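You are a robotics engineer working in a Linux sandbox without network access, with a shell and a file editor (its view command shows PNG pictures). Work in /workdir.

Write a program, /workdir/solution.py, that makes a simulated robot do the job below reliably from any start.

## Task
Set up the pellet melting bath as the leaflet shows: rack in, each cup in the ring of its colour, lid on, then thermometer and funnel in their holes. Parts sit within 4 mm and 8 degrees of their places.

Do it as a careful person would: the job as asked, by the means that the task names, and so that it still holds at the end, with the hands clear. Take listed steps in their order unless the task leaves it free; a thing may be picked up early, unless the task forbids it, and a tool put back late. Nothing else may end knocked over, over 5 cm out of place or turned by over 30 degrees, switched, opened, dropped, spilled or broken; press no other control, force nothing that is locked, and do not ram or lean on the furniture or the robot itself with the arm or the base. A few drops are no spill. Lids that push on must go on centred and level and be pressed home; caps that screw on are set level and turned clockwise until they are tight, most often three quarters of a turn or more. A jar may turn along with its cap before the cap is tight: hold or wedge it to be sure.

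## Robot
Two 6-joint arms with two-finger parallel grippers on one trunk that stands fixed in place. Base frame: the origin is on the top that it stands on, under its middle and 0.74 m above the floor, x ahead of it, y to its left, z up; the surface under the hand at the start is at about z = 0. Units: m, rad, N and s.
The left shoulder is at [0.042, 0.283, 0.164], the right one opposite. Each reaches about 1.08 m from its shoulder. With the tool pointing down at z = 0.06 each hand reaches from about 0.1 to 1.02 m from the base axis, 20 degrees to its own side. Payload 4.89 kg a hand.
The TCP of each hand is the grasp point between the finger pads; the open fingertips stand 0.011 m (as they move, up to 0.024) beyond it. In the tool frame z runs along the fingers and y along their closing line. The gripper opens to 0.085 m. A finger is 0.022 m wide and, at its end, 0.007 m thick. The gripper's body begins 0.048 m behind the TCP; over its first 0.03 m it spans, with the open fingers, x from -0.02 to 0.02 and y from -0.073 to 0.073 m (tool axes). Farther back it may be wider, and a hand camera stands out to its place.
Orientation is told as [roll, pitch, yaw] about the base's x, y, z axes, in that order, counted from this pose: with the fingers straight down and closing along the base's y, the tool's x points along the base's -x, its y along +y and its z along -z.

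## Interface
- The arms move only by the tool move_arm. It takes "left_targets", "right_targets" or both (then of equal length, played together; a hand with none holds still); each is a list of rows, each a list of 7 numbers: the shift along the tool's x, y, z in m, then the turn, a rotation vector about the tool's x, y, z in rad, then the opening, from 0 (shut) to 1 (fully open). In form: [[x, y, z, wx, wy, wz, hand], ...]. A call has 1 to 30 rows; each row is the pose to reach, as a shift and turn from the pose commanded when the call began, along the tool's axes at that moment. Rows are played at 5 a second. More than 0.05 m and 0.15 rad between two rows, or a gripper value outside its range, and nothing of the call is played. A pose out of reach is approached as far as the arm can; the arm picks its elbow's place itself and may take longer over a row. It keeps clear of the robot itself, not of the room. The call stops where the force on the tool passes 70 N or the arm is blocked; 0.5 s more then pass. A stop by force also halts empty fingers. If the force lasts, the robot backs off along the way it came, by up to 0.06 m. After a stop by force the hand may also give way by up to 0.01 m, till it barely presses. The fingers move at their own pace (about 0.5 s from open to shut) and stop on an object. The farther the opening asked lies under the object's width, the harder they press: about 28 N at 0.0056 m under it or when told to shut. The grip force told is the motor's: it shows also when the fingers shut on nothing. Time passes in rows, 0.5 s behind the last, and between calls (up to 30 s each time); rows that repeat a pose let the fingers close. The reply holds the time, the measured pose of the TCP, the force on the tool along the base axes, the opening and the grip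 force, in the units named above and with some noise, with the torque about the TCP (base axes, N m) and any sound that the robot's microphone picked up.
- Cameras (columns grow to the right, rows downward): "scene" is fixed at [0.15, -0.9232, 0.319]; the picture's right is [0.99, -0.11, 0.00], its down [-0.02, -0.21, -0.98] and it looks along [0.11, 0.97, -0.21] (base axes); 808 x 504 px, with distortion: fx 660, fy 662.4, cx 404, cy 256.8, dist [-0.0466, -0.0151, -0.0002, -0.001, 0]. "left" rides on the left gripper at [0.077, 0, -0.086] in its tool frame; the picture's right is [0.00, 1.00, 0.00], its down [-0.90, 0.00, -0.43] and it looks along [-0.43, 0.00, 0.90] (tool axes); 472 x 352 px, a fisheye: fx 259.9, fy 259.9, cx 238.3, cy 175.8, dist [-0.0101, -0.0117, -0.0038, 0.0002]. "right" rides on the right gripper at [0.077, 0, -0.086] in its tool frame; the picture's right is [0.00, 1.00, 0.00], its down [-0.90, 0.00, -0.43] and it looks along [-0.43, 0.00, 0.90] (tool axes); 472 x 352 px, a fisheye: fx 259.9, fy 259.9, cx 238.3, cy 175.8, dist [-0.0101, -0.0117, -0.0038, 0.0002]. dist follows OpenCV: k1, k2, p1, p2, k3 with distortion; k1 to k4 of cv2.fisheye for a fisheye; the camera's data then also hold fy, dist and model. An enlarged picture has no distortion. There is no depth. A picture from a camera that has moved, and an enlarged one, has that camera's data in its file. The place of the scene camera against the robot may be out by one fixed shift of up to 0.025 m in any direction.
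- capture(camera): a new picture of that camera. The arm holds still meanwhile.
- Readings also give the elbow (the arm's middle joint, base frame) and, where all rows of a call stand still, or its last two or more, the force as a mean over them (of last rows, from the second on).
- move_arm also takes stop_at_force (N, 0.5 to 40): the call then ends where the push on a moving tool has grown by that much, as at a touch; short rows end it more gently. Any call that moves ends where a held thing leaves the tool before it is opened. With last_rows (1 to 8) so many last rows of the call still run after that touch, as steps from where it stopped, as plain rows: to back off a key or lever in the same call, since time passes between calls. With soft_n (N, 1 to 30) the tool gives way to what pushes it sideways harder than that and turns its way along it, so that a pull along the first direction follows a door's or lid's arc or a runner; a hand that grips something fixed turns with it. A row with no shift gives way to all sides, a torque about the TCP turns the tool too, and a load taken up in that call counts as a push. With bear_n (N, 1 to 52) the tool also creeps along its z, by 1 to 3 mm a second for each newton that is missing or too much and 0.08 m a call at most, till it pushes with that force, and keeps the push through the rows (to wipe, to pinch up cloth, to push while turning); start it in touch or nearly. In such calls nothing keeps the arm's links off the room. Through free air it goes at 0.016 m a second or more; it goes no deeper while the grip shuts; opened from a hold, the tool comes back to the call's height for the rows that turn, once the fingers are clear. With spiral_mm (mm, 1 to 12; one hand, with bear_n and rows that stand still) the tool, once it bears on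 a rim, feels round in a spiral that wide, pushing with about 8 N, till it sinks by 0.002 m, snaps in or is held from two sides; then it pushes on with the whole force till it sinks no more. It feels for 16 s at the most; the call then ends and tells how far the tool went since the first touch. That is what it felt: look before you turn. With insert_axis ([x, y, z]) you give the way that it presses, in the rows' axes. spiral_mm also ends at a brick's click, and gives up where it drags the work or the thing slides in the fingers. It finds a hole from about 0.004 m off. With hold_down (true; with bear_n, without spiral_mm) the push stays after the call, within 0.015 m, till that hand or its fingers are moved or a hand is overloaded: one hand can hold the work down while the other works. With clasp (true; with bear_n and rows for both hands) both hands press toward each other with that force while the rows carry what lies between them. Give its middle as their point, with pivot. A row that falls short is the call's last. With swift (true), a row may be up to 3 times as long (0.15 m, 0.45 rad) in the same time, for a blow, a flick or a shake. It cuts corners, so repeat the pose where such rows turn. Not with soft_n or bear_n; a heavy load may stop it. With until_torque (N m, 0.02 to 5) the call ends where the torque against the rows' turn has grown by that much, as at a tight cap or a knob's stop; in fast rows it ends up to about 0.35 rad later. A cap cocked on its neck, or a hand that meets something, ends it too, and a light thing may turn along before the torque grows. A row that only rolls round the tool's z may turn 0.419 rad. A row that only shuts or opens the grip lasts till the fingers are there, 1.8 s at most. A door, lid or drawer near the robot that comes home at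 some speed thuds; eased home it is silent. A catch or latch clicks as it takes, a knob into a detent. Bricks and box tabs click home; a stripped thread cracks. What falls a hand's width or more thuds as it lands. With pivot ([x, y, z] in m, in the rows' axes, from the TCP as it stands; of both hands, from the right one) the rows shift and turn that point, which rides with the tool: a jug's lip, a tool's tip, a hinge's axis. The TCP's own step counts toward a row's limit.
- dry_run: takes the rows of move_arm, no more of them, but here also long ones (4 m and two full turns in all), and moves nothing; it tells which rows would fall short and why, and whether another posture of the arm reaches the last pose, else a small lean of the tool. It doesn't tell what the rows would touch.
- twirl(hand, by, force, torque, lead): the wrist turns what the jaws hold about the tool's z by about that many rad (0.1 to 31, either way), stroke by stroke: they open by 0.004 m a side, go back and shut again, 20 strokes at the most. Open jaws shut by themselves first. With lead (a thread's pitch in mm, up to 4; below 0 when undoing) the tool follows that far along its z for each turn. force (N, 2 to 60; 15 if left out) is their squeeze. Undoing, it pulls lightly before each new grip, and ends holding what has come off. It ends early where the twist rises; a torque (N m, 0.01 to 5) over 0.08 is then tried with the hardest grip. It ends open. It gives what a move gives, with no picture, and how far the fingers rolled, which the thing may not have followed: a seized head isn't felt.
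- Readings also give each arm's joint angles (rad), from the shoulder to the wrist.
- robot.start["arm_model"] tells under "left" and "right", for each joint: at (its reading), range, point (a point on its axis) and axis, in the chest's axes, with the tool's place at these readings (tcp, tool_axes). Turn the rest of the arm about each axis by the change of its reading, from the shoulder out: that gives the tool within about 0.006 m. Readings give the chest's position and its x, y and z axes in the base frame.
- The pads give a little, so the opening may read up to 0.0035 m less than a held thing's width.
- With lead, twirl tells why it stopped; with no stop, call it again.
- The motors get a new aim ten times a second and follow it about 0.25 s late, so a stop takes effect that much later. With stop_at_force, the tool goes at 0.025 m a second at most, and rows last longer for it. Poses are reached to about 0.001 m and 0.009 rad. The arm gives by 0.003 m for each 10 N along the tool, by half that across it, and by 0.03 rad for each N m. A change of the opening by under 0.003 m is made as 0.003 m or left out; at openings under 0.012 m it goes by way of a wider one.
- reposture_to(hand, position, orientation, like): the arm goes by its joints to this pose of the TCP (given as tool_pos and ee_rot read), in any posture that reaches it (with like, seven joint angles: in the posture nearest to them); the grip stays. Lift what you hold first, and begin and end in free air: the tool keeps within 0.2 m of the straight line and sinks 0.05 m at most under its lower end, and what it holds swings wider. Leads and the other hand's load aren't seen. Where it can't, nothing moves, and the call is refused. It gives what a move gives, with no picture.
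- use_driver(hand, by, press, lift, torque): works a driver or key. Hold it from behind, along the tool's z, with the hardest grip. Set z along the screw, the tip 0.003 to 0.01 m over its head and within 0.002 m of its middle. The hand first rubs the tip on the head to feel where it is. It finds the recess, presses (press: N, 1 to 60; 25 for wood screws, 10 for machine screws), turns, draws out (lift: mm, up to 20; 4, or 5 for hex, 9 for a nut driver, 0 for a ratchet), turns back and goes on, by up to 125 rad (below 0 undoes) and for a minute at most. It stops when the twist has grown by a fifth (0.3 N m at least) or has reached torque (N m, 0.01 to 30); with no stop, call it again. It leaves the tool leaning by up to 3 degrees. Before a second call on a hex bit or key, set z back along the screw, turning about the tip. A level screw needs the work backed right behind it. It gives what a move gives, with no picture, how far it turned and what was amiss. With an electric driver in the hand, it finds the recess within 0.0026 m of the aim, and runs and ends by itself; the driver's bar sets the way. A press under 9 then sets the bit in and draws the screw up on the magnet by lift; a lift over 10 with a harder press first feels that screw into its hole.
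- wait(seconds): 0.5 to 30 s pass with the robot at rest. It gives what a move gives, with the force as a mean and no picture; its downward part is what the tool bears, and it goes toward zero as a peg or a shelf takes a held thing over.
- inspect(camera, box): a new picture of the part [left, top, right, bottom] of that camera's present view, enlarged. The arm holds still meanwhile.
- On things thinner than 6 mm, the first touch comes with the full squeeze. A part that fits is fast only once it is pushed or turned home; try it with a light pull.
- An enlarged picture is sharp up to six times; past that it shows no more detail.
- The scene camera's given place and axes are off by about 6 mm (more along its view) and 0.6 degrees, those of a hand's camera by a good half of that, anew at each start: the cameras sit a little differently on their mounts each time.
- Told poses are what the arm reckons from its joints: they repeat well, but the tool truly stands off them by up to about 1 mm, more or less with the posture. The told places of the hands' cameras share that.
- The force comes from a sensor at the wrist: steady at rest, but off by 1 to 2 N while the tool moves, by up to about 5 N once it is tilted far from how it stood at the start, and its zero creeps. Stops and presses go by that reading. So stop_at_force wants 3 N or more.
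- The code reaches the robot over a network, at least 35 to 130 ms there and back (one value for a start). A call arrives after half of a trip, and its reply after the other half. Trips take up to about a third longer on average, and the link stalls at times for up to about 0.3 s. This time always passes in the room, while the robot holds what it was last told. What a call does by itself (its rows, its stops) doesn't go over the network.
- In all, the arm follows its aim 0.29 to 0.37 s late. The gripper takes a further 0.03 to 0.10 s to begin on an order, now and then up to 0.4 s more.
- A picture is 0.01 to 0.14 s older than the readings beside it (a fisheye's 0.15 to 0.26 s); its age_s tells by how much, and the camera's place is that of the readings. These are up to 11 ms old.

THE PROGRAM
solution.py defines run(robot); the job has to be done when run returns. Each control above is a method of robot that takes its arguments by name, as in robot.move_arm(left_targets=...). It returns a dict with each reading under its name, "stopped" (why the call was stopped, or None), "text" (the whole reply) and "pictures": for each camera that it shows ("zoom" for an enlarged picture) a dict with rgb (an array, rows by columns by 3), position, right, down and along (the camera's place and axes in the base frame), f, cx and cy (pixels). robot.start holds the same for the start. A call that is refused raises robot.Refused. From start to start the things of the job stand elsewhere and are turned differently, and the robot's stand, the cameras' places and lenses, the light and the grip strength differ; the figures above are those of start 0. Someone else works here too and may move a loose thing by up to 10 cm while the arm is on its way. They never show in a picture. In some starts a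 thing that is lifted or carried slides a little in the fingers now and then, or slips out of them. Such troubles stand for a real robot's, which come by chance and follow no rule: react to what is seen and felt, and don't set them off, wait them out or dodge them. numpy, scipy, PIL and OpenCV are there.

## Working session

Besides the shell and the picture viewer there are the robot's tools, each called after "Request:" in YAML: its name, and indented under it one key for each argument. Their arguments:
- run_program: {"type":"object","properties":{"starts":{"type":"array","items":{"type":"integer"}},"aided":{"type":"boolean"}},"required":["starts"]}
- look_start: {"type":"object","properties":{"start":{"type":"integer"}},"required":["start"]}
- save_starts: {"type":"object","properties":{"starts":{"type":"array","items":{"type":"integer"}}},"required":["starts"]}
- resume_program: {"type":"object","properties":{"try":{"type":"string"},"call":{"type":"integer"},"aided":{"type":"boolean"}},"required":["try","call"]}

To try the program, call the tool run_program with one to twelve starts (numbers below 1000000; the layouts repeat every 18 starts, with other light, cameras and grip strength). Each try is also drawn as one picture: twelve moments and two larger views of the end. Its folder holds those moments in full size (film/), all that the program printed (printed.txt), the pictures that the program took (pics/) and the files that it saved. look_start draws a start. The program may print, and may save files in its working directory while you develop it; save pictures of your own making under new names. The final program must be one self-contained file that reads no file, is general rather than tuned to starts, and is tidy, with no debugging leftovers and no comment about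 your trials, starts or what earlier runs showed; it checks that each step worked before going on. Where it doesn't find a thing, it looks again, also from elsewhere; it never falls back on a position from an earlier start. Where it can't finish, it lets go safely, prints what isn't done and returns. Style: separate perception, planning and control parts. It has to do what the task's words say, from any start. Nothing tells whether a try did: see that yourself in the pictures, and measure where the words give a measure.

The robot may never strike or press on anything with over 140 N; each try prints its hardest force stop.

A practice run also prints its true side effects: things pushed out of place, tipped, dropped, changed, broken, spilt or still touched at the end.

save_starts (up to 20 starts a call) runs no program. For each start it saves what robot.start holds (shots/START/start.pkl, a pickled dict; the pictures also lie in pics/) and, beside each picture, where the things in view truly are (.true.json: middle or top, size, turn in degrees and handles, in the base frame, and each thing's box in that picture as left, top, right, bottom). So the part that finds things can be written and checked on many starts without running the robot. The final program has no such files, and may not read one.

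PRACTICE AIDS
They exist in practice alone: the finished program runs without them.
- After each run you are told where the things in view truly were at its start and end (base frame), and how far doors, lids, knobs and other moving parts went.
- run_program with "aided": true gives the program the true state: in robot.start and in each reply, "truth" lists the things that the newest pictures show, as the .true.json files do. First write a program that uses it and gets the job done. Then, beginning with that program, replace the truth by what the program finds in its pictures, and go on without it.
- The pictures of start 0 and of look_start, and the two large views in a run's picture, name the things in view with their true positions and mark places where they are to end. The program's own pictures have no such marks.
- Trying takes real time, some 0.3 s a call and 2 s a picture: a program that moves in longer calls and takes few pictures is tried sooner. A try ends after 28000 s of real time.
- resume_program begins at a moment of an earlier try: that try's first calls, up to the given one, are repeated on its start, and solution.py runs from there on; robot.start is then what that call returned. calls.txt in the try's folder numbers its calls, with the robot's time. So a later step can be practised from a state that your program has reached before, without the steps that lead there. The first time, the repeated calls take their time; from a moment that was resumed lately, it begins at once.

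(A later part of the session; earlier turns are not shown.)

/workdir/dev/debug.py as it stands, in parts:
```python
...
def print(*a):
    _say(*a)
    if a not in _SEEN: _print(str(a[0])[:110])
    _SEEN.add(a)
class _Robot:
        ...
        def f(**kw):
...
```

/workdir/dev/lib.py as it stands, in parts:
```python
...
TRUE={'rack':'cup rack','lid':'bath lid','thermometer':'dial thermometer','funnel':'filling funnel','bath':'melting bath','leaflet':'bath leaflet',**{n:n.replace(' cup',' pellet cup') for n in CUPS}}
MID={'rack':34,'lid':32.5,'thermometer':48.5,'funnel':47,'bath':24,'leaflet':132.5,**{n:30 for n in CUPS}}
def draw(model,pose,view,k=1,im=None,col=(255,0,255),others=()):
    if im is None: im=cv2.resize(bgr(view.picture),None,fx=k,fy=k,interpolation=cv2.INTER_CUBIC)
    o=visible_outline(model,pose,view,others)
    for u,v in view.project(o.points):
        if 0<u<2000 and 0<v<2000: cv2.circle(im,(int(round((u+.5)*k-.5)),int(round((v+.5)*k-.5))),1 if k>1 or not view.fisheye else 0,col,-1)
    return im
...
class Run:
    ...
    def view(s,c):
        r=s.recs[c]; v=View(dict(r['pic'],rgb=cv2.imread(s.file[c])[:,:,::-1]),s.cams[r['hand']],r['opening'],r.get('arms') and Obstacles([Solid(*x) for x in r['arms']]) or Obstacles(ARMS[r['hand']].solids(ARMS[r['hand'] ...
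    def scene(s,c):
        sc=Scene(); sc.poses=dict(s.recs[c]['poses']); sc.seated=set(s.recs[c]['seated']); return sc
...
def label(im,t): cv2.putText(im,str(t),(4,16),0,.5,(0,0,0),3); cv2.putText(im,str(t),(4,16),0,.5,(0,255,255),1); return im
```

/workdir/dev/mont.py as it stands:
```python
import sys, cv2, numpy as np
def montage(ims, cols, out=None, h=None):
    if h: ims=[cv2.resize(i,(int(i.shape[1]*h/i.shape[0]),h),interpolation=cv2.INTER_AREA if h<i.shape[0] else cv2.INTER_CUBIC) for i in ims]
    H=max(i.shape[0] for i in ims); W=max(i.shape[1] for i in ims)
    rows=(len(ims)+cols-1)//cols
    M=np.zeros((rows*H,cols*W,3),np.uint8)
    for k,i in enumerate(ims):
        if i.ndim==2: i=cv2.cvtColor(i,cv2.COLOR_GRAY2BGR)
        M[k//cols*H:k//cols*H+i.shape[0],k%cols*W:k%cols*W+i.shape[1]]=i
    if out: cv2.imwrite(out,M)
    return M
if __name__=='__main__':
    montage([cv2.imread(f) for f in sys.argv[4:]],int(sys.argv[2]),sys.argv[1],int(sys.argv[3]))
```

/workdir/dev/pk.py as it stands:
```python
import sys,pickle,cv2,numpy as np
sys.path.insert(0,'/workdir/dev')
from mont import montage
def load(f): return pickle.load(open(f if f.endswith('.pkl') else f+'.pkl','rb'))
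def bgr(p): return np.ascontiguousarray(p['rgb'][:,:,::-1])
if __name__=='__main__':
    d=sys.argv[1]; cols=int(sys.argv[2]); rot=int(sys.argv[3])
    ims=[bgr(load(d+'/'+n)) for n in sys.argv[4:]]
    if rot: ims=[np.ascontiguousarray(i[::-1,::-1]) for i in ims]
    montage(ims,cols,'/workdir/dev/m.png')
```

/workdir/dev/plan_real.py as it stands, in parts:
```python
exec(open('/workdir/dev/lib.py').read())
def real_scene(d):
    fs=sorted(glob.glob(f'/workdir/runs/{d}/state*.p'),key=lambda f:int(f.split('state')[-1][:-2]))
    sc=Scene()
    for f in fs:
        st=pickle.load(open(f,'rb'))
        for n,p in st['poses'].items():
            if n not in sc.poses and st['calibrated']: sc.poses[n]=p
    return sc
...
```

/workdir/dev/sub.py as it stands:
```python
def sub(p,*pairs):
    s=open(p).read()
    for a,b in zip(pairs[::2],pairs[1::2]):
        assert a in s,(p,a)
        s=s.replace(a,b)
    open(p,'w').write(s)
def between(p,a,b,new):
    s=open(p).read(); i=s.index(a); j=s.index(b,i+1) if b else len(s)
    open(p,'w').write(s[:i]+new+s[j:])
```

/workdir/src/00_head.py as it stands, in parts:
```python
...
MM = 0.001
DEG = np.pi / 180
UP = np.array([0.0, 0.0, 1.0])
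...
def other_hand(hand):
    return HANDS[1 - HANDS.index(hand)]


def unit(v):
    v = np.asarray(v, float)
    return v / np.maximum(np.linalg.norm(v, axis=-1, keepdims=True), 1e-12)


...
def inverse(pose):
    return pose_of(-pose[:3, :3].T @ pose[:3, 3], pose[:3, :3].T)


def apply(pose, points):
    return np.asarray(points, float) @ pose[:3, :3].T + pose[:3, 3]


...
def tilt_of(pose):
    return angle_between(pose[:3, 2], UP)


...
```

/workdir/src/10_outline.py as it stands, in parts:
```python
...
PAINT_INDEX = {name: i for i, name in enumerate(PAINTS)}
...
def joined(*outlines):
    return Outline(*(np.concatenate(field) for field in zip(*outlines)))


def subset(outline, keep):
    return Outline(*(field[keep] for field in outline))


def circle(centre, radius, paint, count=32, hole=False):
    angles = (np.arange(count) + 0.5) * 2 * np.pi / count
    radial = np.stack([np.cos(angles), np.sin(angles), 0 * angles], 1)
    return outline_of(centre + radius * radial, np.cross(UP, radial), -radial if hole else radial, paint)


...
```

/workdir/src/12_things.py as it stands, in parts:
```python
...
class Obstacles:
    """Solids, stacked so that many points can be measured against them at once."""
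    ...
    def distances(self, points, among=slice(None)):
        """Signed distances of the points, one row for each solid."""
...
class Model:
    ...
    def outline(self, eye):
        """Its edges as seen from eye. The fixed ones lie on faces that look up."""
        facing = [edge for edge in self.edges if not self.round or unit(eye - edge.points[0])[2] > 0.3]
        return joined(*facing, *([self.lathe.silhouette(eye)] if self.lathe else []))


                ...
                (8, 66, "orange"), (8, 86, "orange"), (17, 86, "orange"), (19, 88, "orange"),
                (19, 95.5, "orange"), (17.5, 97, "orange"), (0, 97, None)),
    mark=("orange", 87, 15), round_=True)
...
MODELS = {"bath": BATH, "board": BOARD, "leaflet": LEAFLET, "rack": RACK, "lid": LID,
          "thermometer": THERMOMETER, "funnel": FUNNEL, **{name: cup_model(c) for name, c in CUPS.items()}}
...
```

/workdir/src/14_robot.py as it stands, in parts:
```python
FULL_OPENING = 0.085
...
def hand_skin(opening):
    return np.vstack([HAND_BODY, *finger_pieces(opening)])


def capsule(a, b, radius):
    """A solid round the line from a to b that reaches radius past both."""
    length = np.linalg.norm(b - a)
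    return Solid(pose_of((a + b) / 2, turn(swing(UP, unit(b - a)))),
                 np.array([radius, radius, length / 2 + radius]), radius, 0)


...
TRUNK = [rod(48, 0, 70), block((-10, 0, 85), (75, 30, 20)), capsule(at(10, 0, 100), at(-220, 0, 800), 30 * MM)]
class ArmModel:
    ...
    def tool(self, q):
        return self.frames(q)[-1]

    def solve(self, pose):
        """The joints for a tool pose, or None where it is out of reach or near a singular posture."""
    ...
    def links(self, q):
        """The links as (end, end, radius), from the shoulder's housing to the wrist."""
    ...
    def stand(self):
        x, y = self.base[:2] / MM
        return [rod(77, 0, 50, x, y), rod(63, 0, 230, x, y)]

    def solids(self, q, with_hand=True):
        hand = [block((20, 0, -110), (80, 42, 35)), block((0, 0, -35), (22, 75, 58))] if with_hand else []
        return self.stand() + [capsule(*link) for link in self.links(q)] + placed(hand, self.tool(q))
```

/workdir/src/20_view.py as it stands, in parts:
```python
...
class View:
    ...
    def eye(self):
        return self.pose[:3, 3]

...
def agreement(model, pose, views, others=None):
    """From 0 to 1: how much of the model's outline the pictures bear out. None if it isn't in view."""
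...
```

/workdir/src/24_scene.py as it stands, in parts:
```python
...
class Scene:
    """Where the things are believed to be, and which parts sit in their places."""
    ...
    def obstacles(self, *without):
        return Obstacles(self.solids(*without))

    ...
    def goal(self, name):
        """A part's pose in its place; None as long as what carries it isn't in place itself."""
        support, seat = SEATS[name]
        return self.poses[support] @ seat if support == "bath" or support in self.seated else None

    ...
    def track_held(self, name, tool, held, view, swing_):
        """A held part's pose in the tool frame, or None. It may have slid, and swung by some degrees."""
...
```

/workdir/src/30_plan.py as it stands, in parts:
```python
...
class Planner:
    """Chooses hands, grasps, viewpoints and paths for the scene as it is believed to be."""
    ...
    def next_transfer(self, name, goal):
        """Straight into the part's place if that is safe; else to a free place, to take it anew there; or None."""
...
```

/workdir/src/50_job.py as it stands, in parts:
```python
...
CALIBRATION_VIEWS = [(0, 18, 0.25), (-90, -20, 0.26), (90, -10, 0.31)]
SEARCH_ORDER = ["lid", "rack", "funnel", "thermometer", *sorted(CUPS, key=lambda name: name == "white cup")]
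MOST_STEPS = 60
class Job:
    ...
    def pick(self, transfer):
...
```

View /workdir/dev/m.png

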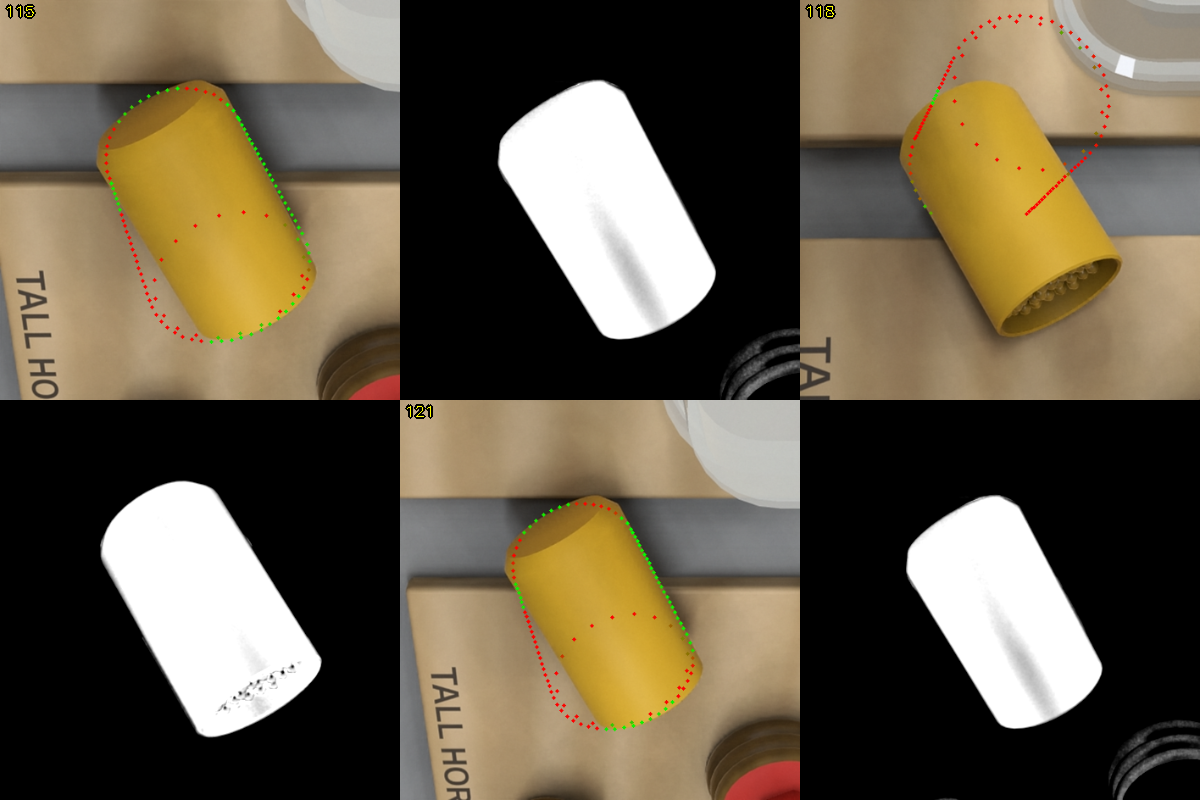

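```bash
cd /workdir && export OMP_NUM_THREADS=1 OPENBLAS_NUM_THREADS=1 && sed -n '/^\[26[1-9]|/,/^\[34[4-9]|/p' runs/016_start16/log.txt | grep -v "dry\|REHE" | cut -c1-150; echo; sed -n '/^\[37[0-9]|/,/^\[41[4-9]|/p' runs/016_start8/log.txt | cut -c1-150; echo;  sed -n '/^\[23[0-9]|/,/^\[24[1-9]|/p' runs/016_start2/log.txt | cut -c1-150; grep -E "^(239|240|241) " runs/016_start2/moves.txt; grep " dry " runs/016_start1/log.txt | cut -d']' -f2 | sort | uniq -c
```

```text
[261|57|560] PLAN thermometer left stage [261.5 281.5   2.3] w=38 lean=75 open=60 cost=4.01 (0.85,0.06)
[268|57|571]  track thermometer True 0.88 err=[ 0.5  0.4 -0.4] tilt 79.5/79
[271|57|574]  track thermometer True 0.86 err=[0.3 0.2 0. ] tilt 79.6/79
[276|58|587]  held thermometer 0.79 change [ 0.6 -0.3 -0.6] [ 0.  -0.4 -0.4] err=[ 1.1 -0.1  0.5] tilt 79.1/79
[279|58|593]  held thermometer 0.69 change [-0.6  0.3  0.2] [ 0.1 -0.  -0. ] err=[ 1.2 -0.4 -0.2] tilt 79.2/79
[281|58|597]  held thermometer 0.73 change [ 0.2 -0.2  0.1] [-0.4 -0.   0.1] err=[ 0.7  0.2 -0.1] tilt 79.2/79
[283|58|601]  lower: -0.1 mm left [0.2, 0.1, 0.4] True
[287|58|606]  track thermometer True 0.74 err=[ 0.7  0.6 -0.2] tilt 79.6/79
[288|62|615] PLAN thermometer left final w=38 lean=45 open=60 cost=1.86 (0.42,0.54)
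[293|62|622]  track thermometer True 0.61 err=[ 0.1  0.6 -0.5] tilt 79.5/79
[296|63|626]  track thermometer True 0.54 err=[ 0.6  0.6 -0.8] tilt 79.1/79
[301|63|638]  held thermometer 0.77 change [-4.  -0.9  9.2] [ 0.   4.8 -0.9] err=[-0.1 -1.2 -7.3] tilt 84.1/79
[305|64|652]  held thermometer 0.73 change [ 0.4  0.6 -0.7] [-0.1 -0.2  0. ] err=[ 5.5 -4.2 -2. ] tilt 0.2/5
[306|64|654]  track lid True 0.82 err=[ 0.5 -0.8 -0.6] tilt 0.1/0 dyaw -0.0
[308|64|658]  held thermometer 0.73 change [0.2 0.  0.3] [-0.1 -0.1  0. ] err=[ 5.8 -4.1 -2.2] tilt 0.3/5
[311|64|678]  lower: 13.1 mm left [2.3, 0.3, -2.2] True
[315|65|690]  held thermometer 0.65 change [-1.4  0.1  3.7] [ 0.   1.5 -0.4] err=[ 6.2 -4.1 -3.8] tilt 0.9/8
[316|65|692]  track lid True 0.81 err=[ 0.1 -0.8 -0.5] tilt 0.1/0 dyaw -0.5
[318|65|696]  held thermometer 0.71 change [-0.5  0.   0.4] [-0.2 -0.   0. ] err=[ 5.8 -4.7 -3.5] tilt 0.3/9
[321|66|713]  lower: 12.2 mm left [1.8, 1.5, -1.2] True
[325|66|722]  held thermometer 0.63 change [-0.7 -0.4  2.6] [ 0.   0.2 -0.3] err=[ 7.5 -5.8 -4.4] tilt 0.1/11
[326|67|724]  track lid True 0.80 err=[-0.3 -0.9 -0.6] tilt 0.1/0 dyaw 0.5
[328|67|727]  held thermometer 0.68 change [-0.4  0.3  0.2] [-0.1 -0.1  0. ] err=[ 7.6 -5.6 -4.7] tilt 0.1/11
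[331|67|746]  lower: 9.9 mm left [1.2, 1.4, -2.1] True
[335|68|754]  held thermometer 0.59 change [ 2.2  0.1 -2.1] [-0.   1.   0.3] err=[ 3.2 -2.1 -4.5] tilt 1.1/12
[336|68|756]  track lid True 0.81 err=[ 0.3  0.1 -0.5] tilt 0.1/0 dyaw 0.1
[338|68|760]  held thermometer 0.60 change [-0.  -0.4 -1.3] [ 0.2  0.  -0. ] err=[ 3.  -2.7 -4.3] tilt 0.2/13
[340|68|763]  held thermometer 0.61 change [-0.5  0.1 -0.4] [-0.3  0.   0. ] err=[ 2.3 -1.7 -3.7] tilt 0.3/14
[342|68|770]  lower: 60.5 mm left [1.8, 1.5, -1.3] True
[343|68|773] Setback: the thermometer doesn't go in
[348|70|790]  held thermometer 0.66 change [ 4.8  0.2 -5.7] [ -0.  -11.8   0.6] err=[-0.3 -2.  -3.1] tilt 69.0/67

[374|77|765]  track thermometer True 0.64 err=[ 0.2 -0.7  0.5] tilt 79.5/79
[377|77|769]  track thermometer True 0.62 err=[-0.  -0.9  0.6] tilt 79.5/79
[382|78|779]  held thermometer 0.70 change [ 0.7 -1.4 -0.4] [ 0.  -0.3 -0.4] err=[-0.2 -0.7  1.4] tilt 79.5/79
[386|78|792]  held thermometer 0.60 change [-2.5  0.5  9.1] [-0.  -0.2  0. ] err=[ 0.8 -2.7 -2.5] tilt 0.5/4
[387|78|793]  track lid True 0.83 err=[-1.8 -0.4 -0.5] tilt 0.1/0 dyaw -0.1
[389|79|796]  held thermometer 0.65 change [-0.9 -0.3  1.8] [-0.  -0.3  0. ] err=[ 1.9 -3.5 -3.6] tilt 0.4/4
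[391|79|800]  held thermometer 0.64 change [-0.6  0.1  0.6] [-0.1 -0.3  0. ] err=[ 2.8 -4.7 -2.9] tilt 0.6/4
[394|79|819]  lower: 11.6 mm left [-1.9, -2.1, -1.3] True
[398|80|828]  held thermometer 0.64 change [ 1.5 -0.2 -4.1] [ 0.  -5.3 -0.2] err=[ 0.3 -2.1 -2. ] tilt 5.6/7
[399|80|830]  track lid True 0.82 err=[-0.9 -0.3 -0.4] tilt 0.1/0 dyaw 0.1
[401|80|833]  held thermometer 0.68 change [ 1.5  0.1 -1.8] [-0.   0.1  0. ] err=[-0.9 -0.5 -1.2] tilt 0.1/2
[403|80|837]  held thermometer 0.65 change [ 1.3  0.  -3.8] [-0.   0.1  0. ] err=[-3.7  1.4  0.6] tilt 0.1/2
[405|80|840]  held thermometer 0.64 change [ 0.2 -0.3 -0.8] [-0.   0.4  0. ] err=[-4.   2.5  1.4] tilt 0.5/2
[407|80|846]  lower: 66.9 mm left [-2.4, -0.3, -0.1] True
[408|80|883]    stopped: stopped in row 3 (left hand): it sank and bears again, or is held from two sides; the commanded pose is now the measured one
[408|80|883]    extra {'the left tool went since the first touch': [-0.003, 0.0032, -0.0665]}
[408|80|883]  press (10, 3) {'spiral_mm': 4} stopped in row 3 (left hand): it sank and bears again, or is held from two sides; the commanded pose is n
[409|80|886]  lower: 0.1 mm left [-2.2, -0.8, -0.6] True
[413|80|891]  track thermometer True 0.71 err=[-1.4 -0.9 -0.1] tilt 0.1/0
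[413|80|891]  judge thermometer True [2. 0.]
[414|81|892] PLAN funnel left final w=50 lean=0 open=72 cost=0.35 (0.00,0.24)

[236|58|551]  track thermometer True 0.81 err=[-0.5  0.3 -0.2] tilt 84.8/85
[239|58|554]  track thermometer True 0.77 err=[-0.2  0.3  0.3] tilt 85.4/85
[241|58|556] Setback: the hand met something on its way to the thermometer
240 left rows=6 g=18.0 {} -> [0.2061, 0.2616, 0.0832] [0.078, -0.002, -0.115] w=0.0185 gf=0.1 F=[0.5, -0.6, 0.1] None 
241 left rows=7 g=18.0 {'stop_at_force': 6} -> [0.2055, 0.2629, 0.0748] [0.078, -0.002, -0.115] w=0.0185 gf=0.0 F=[0.4, -0.4, 0.1] None 
     10     dry right [11
     12     dry right [11, 12
     28     dry right [9, 10, 11, 12
```

```bash
cd /workdir && export OMP_NUM_THREADS=1 OPENBLAS_NUM_THREADS=1 && python - <<'E'
exec(open('/workdir/dev/lib.py').read())
ims=[]
for d,cs in (('016_start16',(296,301,305)),('016_start8',(382,386,403))):
  R=Run(d); keys=sorted(R.recs)
  for c in cs:
    v=R.view(c); r=R.recs[c]; nxt=R.recs[keys[keys.index(c)+1]]; n='thermometer'; m=MODELS[n]
    t=r['truth'][TRUE[n]]
    print(c,t['centre'],t['tilt'],'middle in tool',apply(inverse(r['tool']),t['centre'])/MM, r['tool'][:3,2])
    im=bgr(v.picture).copy()
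    if nxt['held'] is not None and r['held'] is not None: im=draw(m,r['tool']@nxt['held'],v,1,im,(0,255,0))
    im=draw(m,r['poses'][n],v,1,im)
    ims.append(label(cv2.resize(im,(440,440)),c))
montage(ims,3,'/workdir/dev/m.png')
E
```

```text
296 [0.294, 0.315, 0.011] 79 middle in tool [30.41 -0.92 83.87] [-0.42 -0.39 -0.82]
301 [0.294, 0.314, 0.119] 79 middle in tool [31.78 -0.68 48.31] [-0.41 -0.38 -0.83]
305 [0.34, -0.025, 0.158] 5 middle in tool [31.63 -0.13 47.59] [ 0.66 -0.39 -0.64]
382 [0.271, 0.379, 0.118] 79 middle in tool [31.    0.16 48.84] [-0.57  0.01 -0.82]
386 [0.303, 0.018, 0.153] 4 middle in tool [29.33  1.24 53.55] [ 0.5  -0.51 -0.7 ]
403 [0.296, 0.023, 0.152] 2 middle in tool [27.01  1.26 55.11] [ 0.44 -0.45 -0.78]
```

View /workdir/dev/m.png

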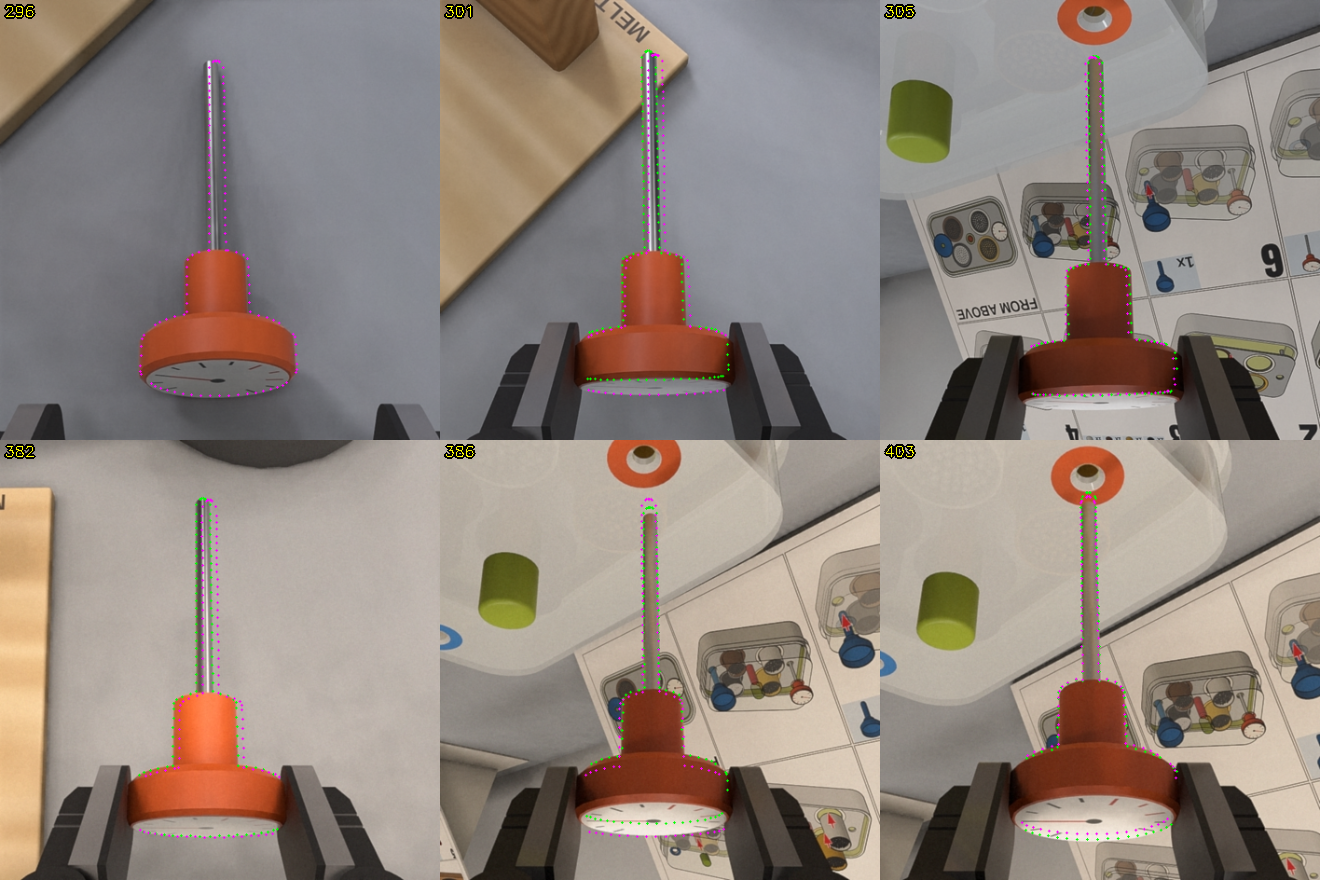

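```bash
cd /workdir && sed -n 28,113p src/10_outline.py; cat dev/held.py
```

```text
# Points on edges, each with the edge's direction, its outer side and the paint inside it.
Outline = namedtuple("Outline", "points along outward paint")


def outline_of(points, along, outward, paint):
    points = np.asarray(points, float)
    return Outline(points, np.broadcast_to(along, points.shape), np.broadcast_to(outward, points.shape),
                   np.full(len(points), PAINT_INDEX[paint]))


def joined(*outlines):
    return Outline(*(np.concatenate(field) for field in zip(*outlines)))


def subset(outline, keep):
    return Outline(*(field[keep] for field in outline))


def circle(centre, radius, paint, count=32, hole=False):
    angles = (np.arange(count) + 0.5) * 2 * np.pi / count
    radial = np.stack([np.cos(angles), np.sin(angles), 0 * angles], 1)
    return outline_of(centre + radius * radial, np.cross(UP, radial), -radial if hole else radial, paint)


def line(a, b, outward, paint, step):
    a, b = np.array(a, float), np.array(b, float)
    count = max(2, round(np.linalg.norm(b - a) / step))
    shares = (np.arange(count)[:, None] + 0.5) / count
    return outline_of(a + shares * (b - a), unit(b - a), outward, paint)


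def rounded_box(centre, half_x, half_y, corner, paint, step=8 * MM):
    pieces = []
    arc = circle((0, 0, 0), corner, paint, 16)
    x, y = half_x - corner, half_y - corner
    pieces.append(arc._replace(points=arc.points + np.sign(arc.points) * (x, y, 0)))
    for s in (-1, 1):
        pieces.append(line((-x, s * half_y, 0), (x, s * half_y, 0), (0, s, 0), paint, step))
        pieces.append(line((s * half_x, -y, 0), (s * half_x, y, 0), (s, 0, 0), paint, step))
    whole = joined(*pieces)
    return whole._replace(points=whole.points + centre)


class Lathe:
    """A solid of revolution about z, given as (radius, height, paint) from the bottom up.

    The paint is that of the face above the corner; None leaves that face's edges out.
    """

    def __init__(self, *profile):
        self.corners = np.array([p[:2] for p in profile], float) * MM
        self.paints = [p[2] for p in profile]
        steps = np.diff(self.corners, axis=0)
        self.normals = unit(np.stack([steps[:, 1], -steps[:, 0]], 1))

    def silhouette(self, eye):
        """The outline of the solid as seen from eye."""
        pieces = []
        reach, side = max(np.hypot(*eye[:2]), 1e-9), np.arctan2(eye[1], eye[0])
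        for i, (n_r, n_z) in enumerate(self.normals):
            (r0, z0), (r1, z1), paint = self.corners[i], self.corners[i + 1], self.paints[i]
            if paint is None:
                continue
            cosine = (r0 - n_z * (eye[2] - z0) / n_r) / reach if abs(n_r) > 0.1 else 2
            if abs(cosine) < 0.97 and abs(z1 - z0) > 2 * MM:
                for s in (-1, 1):
                    out = heading(side + s * np.arccos(cosine))
                    pieces.append(line(r0 * out + z0 * UP, r1 * out + z1 * UP, n_r * out + n_z * UP,
                                       paint, 2.5 * MM))
            m_r, m_z = self.normals[i - 1]
            if i > 0 and m_r * n_z - m_z * n_r > 0:
                ring = circle((0, 0, z0), r0, paint, int(np.clip(r0 / 0.4 / MM, 16, 48)))
                ahead, above = ring.outward @ eye - r0, eye[2] - z0
                edge = (m_r * ahead + m_z * above) * (n_r * ahead + n_z * above) < 0
                ring = ring._replace(outward=ring.outward * (m_r + n_r) + UP * (m_z + n_z))
                pieces.append(subset(ring, edge))
        whole = joined(*pieces)
        return subset(whole, ~self.blocks(whole.points + 0.7 * MM * unit(whole.outward), eye))

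    def blocks(self, points, eye, start=-0.1):
        """Which of the sight lines through the points pass through the solid."""
        spans = np.arange(start, 0.1, 2.5 * MM)[:, None, None]
        samples = points + spans * unit(eye - points)
        radii = np.interp(samples[..., 2], self.corners[:, 1], self.corners[:, 0], 0, 0)
        return (np.hypot(samples[..., 0], samples[..., 1]) < radii).any(0)

exec(open('/workdir/dev/lib.py').read())
rng=np.random.default_rng(0)
runs=sys.argv[1].split(','); pat=sys.argv[2] if len(sys.argv)>2 else ''
for r in [g for p in runs for g in sorted(glob.glob(f'/workdir/runs/{p}*'))]:
    R=Run(os.path.basename(r)+'/'); prev=None
    for c,rec in R.recs.items():
        n=rec['name']
        if rec['held'] is None: prev=None
        if rec['held'] is not None and rec['why'][-1]=='look_at_load' and pat in n:
            v=R.view(c); sc=R.scene(c); tool=rec['tool']; h0=rec['held'] if prev is None else prev
            t=time.time(); h=sc.track_held(n,tool,h0,v,4 if prev is None and n in STORES else 1 if prev is None else .3); t=time.time()-t
            if h is None: print(r[-8:],c,n,'NONE'); continue
            g=pose_gap(h0,h,MODELS[n].mark); prev=h
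            print(r[-8:],c,n,'%.2f'%agreement(MODELS[n],tool@h,[v],sc.obstacles(n)),(g[:3]/MM).round(1),(g[3:]/DEG).round(1),err(n,tool@h,rec['truth']),'%.1fs'%t)
```

```bash
cd /workdir && export OMP_NUM_THREADS=1 OPENBLAS_NUM_THREADS=1 && cat > dev/held2.py <<'E'
exec(open('/workdir/dev/lib.py').read())
runs=sys.argv[1].split(','); pat=sys.argv[2]; E=[]
for r in [g for p in runs for g in sorted(glob.glob(f'/workdir/runs/{p}*'))]:
    R=Run(os.path.basename(r)+'/'); prev=None; out=[]
    for c,rec in R.recs.items():
        n=rec['name']
        if rec['held'] is None: prev=None
        if rec['held'] is not None and rec['why'][-1]=='look_at_load' and pat in n:
            v=R.view(c); sc=R.scene(c); tool=rec['tool']; h0=rec['held'] if prev is None else prev
            h=sc.track_held(n,tool,h0,v,4 if prev is None and tilt_of(tool@h0)>5*DEG else 1 if prev is None else .3)
            if h is None: out.append(f'{c}:NONE'); continue
            prev=h; t=rec['truth'][TRUE[n]]; d=np.linalg.norm(apply(tool@h,(0,0,MID[n]*MM))-t['centre'])/MM; dt=tilt_of(tool@h)/DEG-t['tilt']
            E.append((d,abs(dt))); out.append(f"{c}:{agreement(MODELS[n],tool@h,[v],sc.obstacles(n)):.2f}/{d:.1f}/{dt:.0f}")
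    if out and '-q' not in sys.argv: print(r[-11:],' '.join(out))
E=np.array(E); print(len(E),'mean',E.mean(0),'p90',np.percentile(E,90,0),'max',E.max(0))
E
python dev/held2.py 012_,016_ therm > /tmp/a.txt; cat /tmp/a.txt
python - <<'E'
exec(open('dev/sub.py').read())
between('src/10_outline.py','''            m_r, m_z = self.normals[i - 1]''','''        whole = joined(*pieces)
        return subset''','''            m_r, m_z = self.normals[i - 1]
            if i > 0 and m_r * n_z - m_z * n_r > 0:
                ring = circle((0, 0, z0), r0, paint, int(np.clip(r0 / 0.4 / MM, 16, 48)))
                ahead, above = ring.outward @ eye - r0, eye[2] - z0
                lower_shows, upper_shows = m_r * ahead + m_z * above > 0, n_r * ahead + n_z * above > 0
                ring = ring._replace(outward=ring.outward * (m_r + n_r) + UP * (m_z + n_z),
                                     paint=np.where(lower_shows, PAINT_INDEX[self.paints[i - 1] or paint], ring.paint))
                pieces.append(subset(ring, lower_shows != upper_shows))
''')
sub('src/12_things.py','(17.5, 97, "orange")','(17.5, 97, "white")',
'''        """Its edges as seen from eye. The fixed ones lie on faces that look up."""
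        facing = [edge for edge in self.edges if not self.round or unit(eye - edge.points[0])[2] > 0.3]
''','''        """Its edges as seen from eye. The fixed ones lie on faces that look up; faint ones need a steep view."""
        facing = [edge for edge in self.edges if not self.round
                  or unit(eye - edge.points[0])[2] > (0.3 if edge.paint[0] == PAINT_INDEX["plain"] else 0.03)]
''')
E
python dev/held2.py 012_,016_ therm
```

```text
012_start13 224:0.62/1.0/0 226:0.72/0.3/0 229:0.71/1.3/-1
012_start22 207:0.70/0.6/0 209:0.69/0.9/-1 212:0.69/0.8/-1
/012_start3 193:0.70/0.8/0 196:0.59/0.5/0 198:0.66/1.0/0 215:0.66/0.5/-0 218:0.70/0.8/0 221:0.70/0.7/0
/012_start5 186:0.60/0.5/1 188:0.63/0.8/1 190:0.57/1.1/-0 225:0.39/9.7/22 228:0.68/1.1/-0 231:0.73/1.1/0
/012_start6 202:0.73/1.2/0 205:0.68/1.1/-1 208:0.69/0.6/0
/016_start0 241:0.74/1.0/0 244:0.77/1.4/0 246:0.73/1.2/0 266:0.79/7.9/5 270:0.77/6.2/-5 273:0.78/6.7/-4 280:0.65/6.3/-9 283:0.64/5.6/4 285:0.64/6.3/5 287:0.64/11.9/4 289:0.63/9.2/4
/016_start1 471:0.77/0.6/0 474:0.78/0.7/-1 476:0.73/0.8/-1 498:0.78/7.6/5 501:0.74/7.7/-4 504:0.74/7.7/-4 511:0.66/8.2/-8 514:0.70/8.5/-8 521:0.60/16.4/-11 524:0.64/17.6/4
016_start12 264:0.74/0.5/1 268:0.68/0.6/-1 271:0.65/0.6/-1 273:0.68/0.8/-1
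016_start16 276:0.79/1.2/0 279:0.69/1.3/0 281:0.73/0.7/0 301:0.77/7.4/5 305:0.73/7.2/-5 308:0.73/7.5/-5 315:0.65/8.6/-7 318:0.71/6.8/-8 325:0.64/11.9/-10 328:0.67/10.3/-10 335:0.59/12.8/-12 338:0.60/15.5/-12 340:0.60/14.8/-12 348:0.62/24.6/11 350:0.61/24.1/10 352:0.59/23.4/10 394:0.73/5.2/4 398:0.72/10.0/-6 401:0.72/9.7/-6 407:0.70/11.8/-7 410:0.73/6.9/-7 412:0.73/9.7/-7 414:0.72/9.9/-7 421:0.61/13.9/-11 424:0.63/18.1/-0 426:0.64/14.5/1 428:0.64/16.9/-0 430:0.65/13.1/2
/016_start2 284:0.73/0.2/1 287:0.81/0.8/0 289:0.82/0.6/0 311:0.75/6.3/3 315:0.75/5.8/-4 318:0.77/5.6/-4
/016_start4 271:0.68/0.5/-0 274:0.65/1.1/0 277:0.64/0.9/0
/016_start7 274:0.80/0.5/0 277:0.74/0.3/0 279:0.73/1.1/0 299:0.60/0.6/0 302:0.73/1.8/0 305:0.73/1.8/0
/016_start8 354:0.73/1.3/-0 357:0.79/1.0/0 359:0.75/0.9/1 382:0.70/1.6/1 386:0.60/3.7/-4 389:0.65/5.4/-4 391:0.64/6.2/-3 398:0.56/4.2/-6 401:0.61/4.3/3 403:0.57/3.9/3 405:0.58/3.9/4
/016_start9 291:0.73/0.9/0 294:0.76/0.4/0 296:0.67/0.8/0 316:0.63/1.3/1 320:0.67/1.1/-0 323:0.67/2.1/0
106 mean [5.25 3.18] p90 [13.46  9.51] max [24.6 21.9]
012_start13 224:0.62/1.0/0 226:0.72/0.3/0 229:0.71/1.3/-1
012_start22 207:0.70/0.6/0 209:0.69/0.9/-1 212:0.69/0.8/-1
/012_start3 193:0.70/0.8/0 196:0.59/0.5/0 198:0.66/1.0/0 215:0.69/0.8/-0 218:0.81/1.0/0 221:0.81/0.9/0
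/012_start5 186:0.63/0.5/1 188:0.71/0.7/1 190:0.66/1.0/-0 225:NONE 228:0.72/1.1/-0 231:0.81/1.1/0
/012_start6 202:0.73/1.2/0 205:0.68/1.1/-1 208:0.69/0.6/0
/016_start0 241:0.74/1.0/0 244:0.77/1.4/0 246:0.73/1.2/0 266:0.69/1.1/0 270:0.72/1.6/-0 273:0.73/1.2/0 280:0.58/2.7/-5 283:0.74/1.0/-0 285:0.72/2.3/-0 287:0.72/1.9/-1 289:0.73/1.7/-0
/016_start1 471:0.77/0.6/0 474:0.78/0.7/-1 476:0.73/0.8/-1 498:0.71/1.1/0 501:0.69/1.9/1 504:0.69/1.3/0 511:0.65/4.8/-3 514:0.64/4.7/-3 521:0.59/5.7/-7 524:0.64/6.2/-2
016_start12 264:0.74/0.5/1 268:0.68/0.6/-1 271:0.65/0.6/-1 273:0.68/0.8/-1
016_start16 276:0.79/1.2/0 279:0.69/1.3/0 281:0.73/0.7/0 301:0.74/1.7/0 305:0.71/1.2/-0 308:0.71/0.8/-0 315:0.63/2.4/-2 318:0.69/1.2/-1 325:0.67/1.3/-1 328:0.69/1.1/-1 335:0.68/1.5/-0 338:0.70/0.8/0 340:0.72/1.2/-1 348:0.67/0.8/1 350:0.54/0.6/0 352:0.54/1.2/-0 394:0.57/0.9/-1 398:0.71/1.0/-0 401:0.71/1.1/0 407:0.71/0.9/-0 410:0.71/0.7/-0 412:0.71/0.5/-0 414:0.71/1.7/0 421:0.64/0.8/-2 424:0.70/0.5/-1 426:0.70/1.1/0 428:0.70/1.4/-0 430:0.70/1.2/0
/016_start2 284:0.73/0.2/1 287:0.81/0.8/0 289:0.82/0.6/0 311:0.59/0.3/-1 315:0.71/1.4/0 318:0.75/1.1/0
/016_start4 271:0.70/0.5/-0 274:0.67/1.1/0 277:0.65/0.9/0
/016_start7 274:0.80/0.5/0 277:0.74/0.3/0 279:0.73/1.1/0 299:0.68/0.6/0 302:0.82/1.8/0 305:0.83/1.8/0
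/016_start8 354:0.73/1.3/-0 357:0.79/1.0/0 359:0.75/0.9/1 382:0.70/1.8/0 386:0.67/4.9/-2 389:0.76/3.9/-1 391:0.78/2.6/-0 398:0.71/4.1/-1 401:0.71/3.2/-1 403:0.72/2.4/-0 405:0.71/1.9/-0
/016_start9 291:0.73/0.9/0 294:0.76/0.4/0 296:0.67/0.8/0 316:0.67/1.4/1 320:0.75/1.3/-0 323:0.74/2.1/0
105 mean [1.36 0.6 ] p90 [2.38 0.91] max [6.24 6.85]
```

```bash
cd /workdir && export OMP_NUM_THREADS=1 OPENBLAS_NUM_THREADS=1 && cat > /tmp/t.py <<'E'
exec(open('/workdir/dev/lib.py').read())
import re
def info(P,t):
    o=other_hand(t.hand); sol=ARMS[o].solids(ARMS[o].solve(P.parks[o])); O=Obstacles(sol+TRUNK); out=[]
    for tool in (t.pick.behind,t.pick.tool,t.pick.above):
        q=ARMS[t.hand].solve(tool); links=ARMS[t.hand].links(q)
        cores = np.array([link[0] + share * (link[1] - link[0]) for link in links for share in np.arange(9) / 8]); radii = np.repeat([link[2] for link in links], 9)
        dh=O.distances(apply(tool,hand_skin(FULL_OPENING))); da=O.distances(cores)-radii
        body=Obstacles(ARMS[t.hand].stand()+[capsule(*l) for l in links[:4]])
        out.append(f"h{dh.min()/MM:.0f}({dh.min(1).argmin()}) a{da.min()/MM:.0f}({da.min(1).argmin()},{da.min(0).argmin()//9}) own{body.distances(apply(tool,hand_skin(FULL_OPENING))).min()/MM:.0f}")
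    return ' | '.join(out)
for d,c,n in (('016_start1',237,'thermometer'),('016_start2',226,'thermometer'),('016_start0',89,'yellow cup'),('016_start16',140,'white cup'),('016_start16',260,'thermometer'),('016_start8',175,'white cup'),('016_start9',274,'thermometer')):
    fs=sorted(glob.glob(f'/workdir/runs/{d}/state*.p'),key=lambda f:int(f.split('state')[-1][:-2])); f=[f for f in fs if int(f.split('state')[-1][:-2])<=c+1][-1]
    st=pickle.load(open(f,'rb')); sc=Scene(); sc.poses=st['poses']; sc.seated=st['seated']; P=Planner(ARMS,sc)
    L=open(f'/workdir/runs/{d}/log.txt').read().split('\n'); i=[k for k,l in enumerate(L) if 'PLAN '+n in l and int(l[1:].split('|')[0])>=c-1][0]
    print(d,f[-10:]); 
    for k in range(3):
        t=P.next_transfer(n,sc.goal(n)); j=i+1; res=[]
        while 'PLAN' not in L[j] and 'track' not in L[j]: res.append(L[j].split('] ',1)[1][:34].strip()); j+=1
        print('  ',t.hand,'%.2f'%t.cost,re.search('cost=\S+',L[i]).group(),info(P,t),res[-2:-1]); 
        if 'PLAN' not in L[j]: break
        P.shunned[t.hand].append((t.pick.tool,8)); i=j
E
python /tmp/t.py 2>&1 | grep -v Warn
```

```text
  print('  ',t.hand,'%.2f'%t.cost,re.search('cost=\S+',L[i]).group(),info(P,t),res[-2:-1]);
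016_start1 state238.p
   right 6.32 cost=6.32 h10(2) a54(13,2) own100 | h18(1) a46(13,2) own95 | h12(2) a58(13,2) own102 ['dry right [9, 10, 11, 12] of 13']
   right 6.83 cost=6.83 h10(2) a54(13,2) own101 | h18(1) a46(13,2) own100 | h12(2) a58(13,2) own102 ['dry right [9, 10, 11, 12] of 13']
   left 6.86 cost=6.86 h389(12) a188(12,0) own102 | h318(12) a190(12,0) own83 | h321(12) a190(12,0) own73 []
016_start2 state224.p
   right 3.02 cost=5.86 h19(2) a41(13,2) own101 | h21(3) a50(13,2) own98 | h19(2) a59(13,2) own101 ['dry right [8, 9, 10, 11, 12] of']
   right 5.86 cost=5.89 h12(2) a87(2,6) own99 | h17(3) a51(2,6) own97 | h14(2) a103(3,6) own100 ['dry right [9, 10, 11, 12] of 13']
   right 5.89 cost=6.36 h15(2) a84(13,2) own100 | h16(3) a55(2,6) own99 | h17(2) a94(13,2) own100 []
016_start0 /state87.p
   left 1.48 cost=1.51 h16(1) a37(13,2) own104 | h16(1) a33(13,2) own103 | h16(1) a37(13,2) own105 ['dry left [9, 10, 11, 12] of 13']
   left 1.51 cost=1.57 h15(1) a37(13,2) own104 | h15(1) a33(13,2) own102 | h15(1) a37(13,2) own104 []
016_start16 state138.p
   left 1.42 cost=1.46 h9(1) a49(13,2) own103 | h9(1) a43(13,2) own99 | h9(1) a50(13,2) own103 ['dry left [9, 10, 11, 12] of 13']
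   left 1.44 cost=1.47 h9(1) a49(13,2) own103 | h9(1) a43(13,2) own102 | h9(1) a50(13,2) own104 []
016_start16 state258.p
   right 2.55 cost=4.01 h18(3) a65(13,2) own93 | h21(3) a54(2,6) own89 | h18(2) a81(13,2) own92 []
016_start8 state173.p
   right 2.84 cost=2.89 h190(12) a200(11,0) own44 | h193(12) a192(11,0) own18 | h183(12) a208(11,0) own72 []
016_start9 state275.p
   right 6.25 cost=6.25 h37(1) a51(13,2) own127 | h8(0) a42(13,2) own124 | h16(1) a45(13,2) own128 ['dry right [11, 12] of 13']
   left 6.42 cost=6.45 h329(12) a170(13,2) own76 | h327(12) a170(13,2) own32 | h338(12) a128(13,2) own47 []
```

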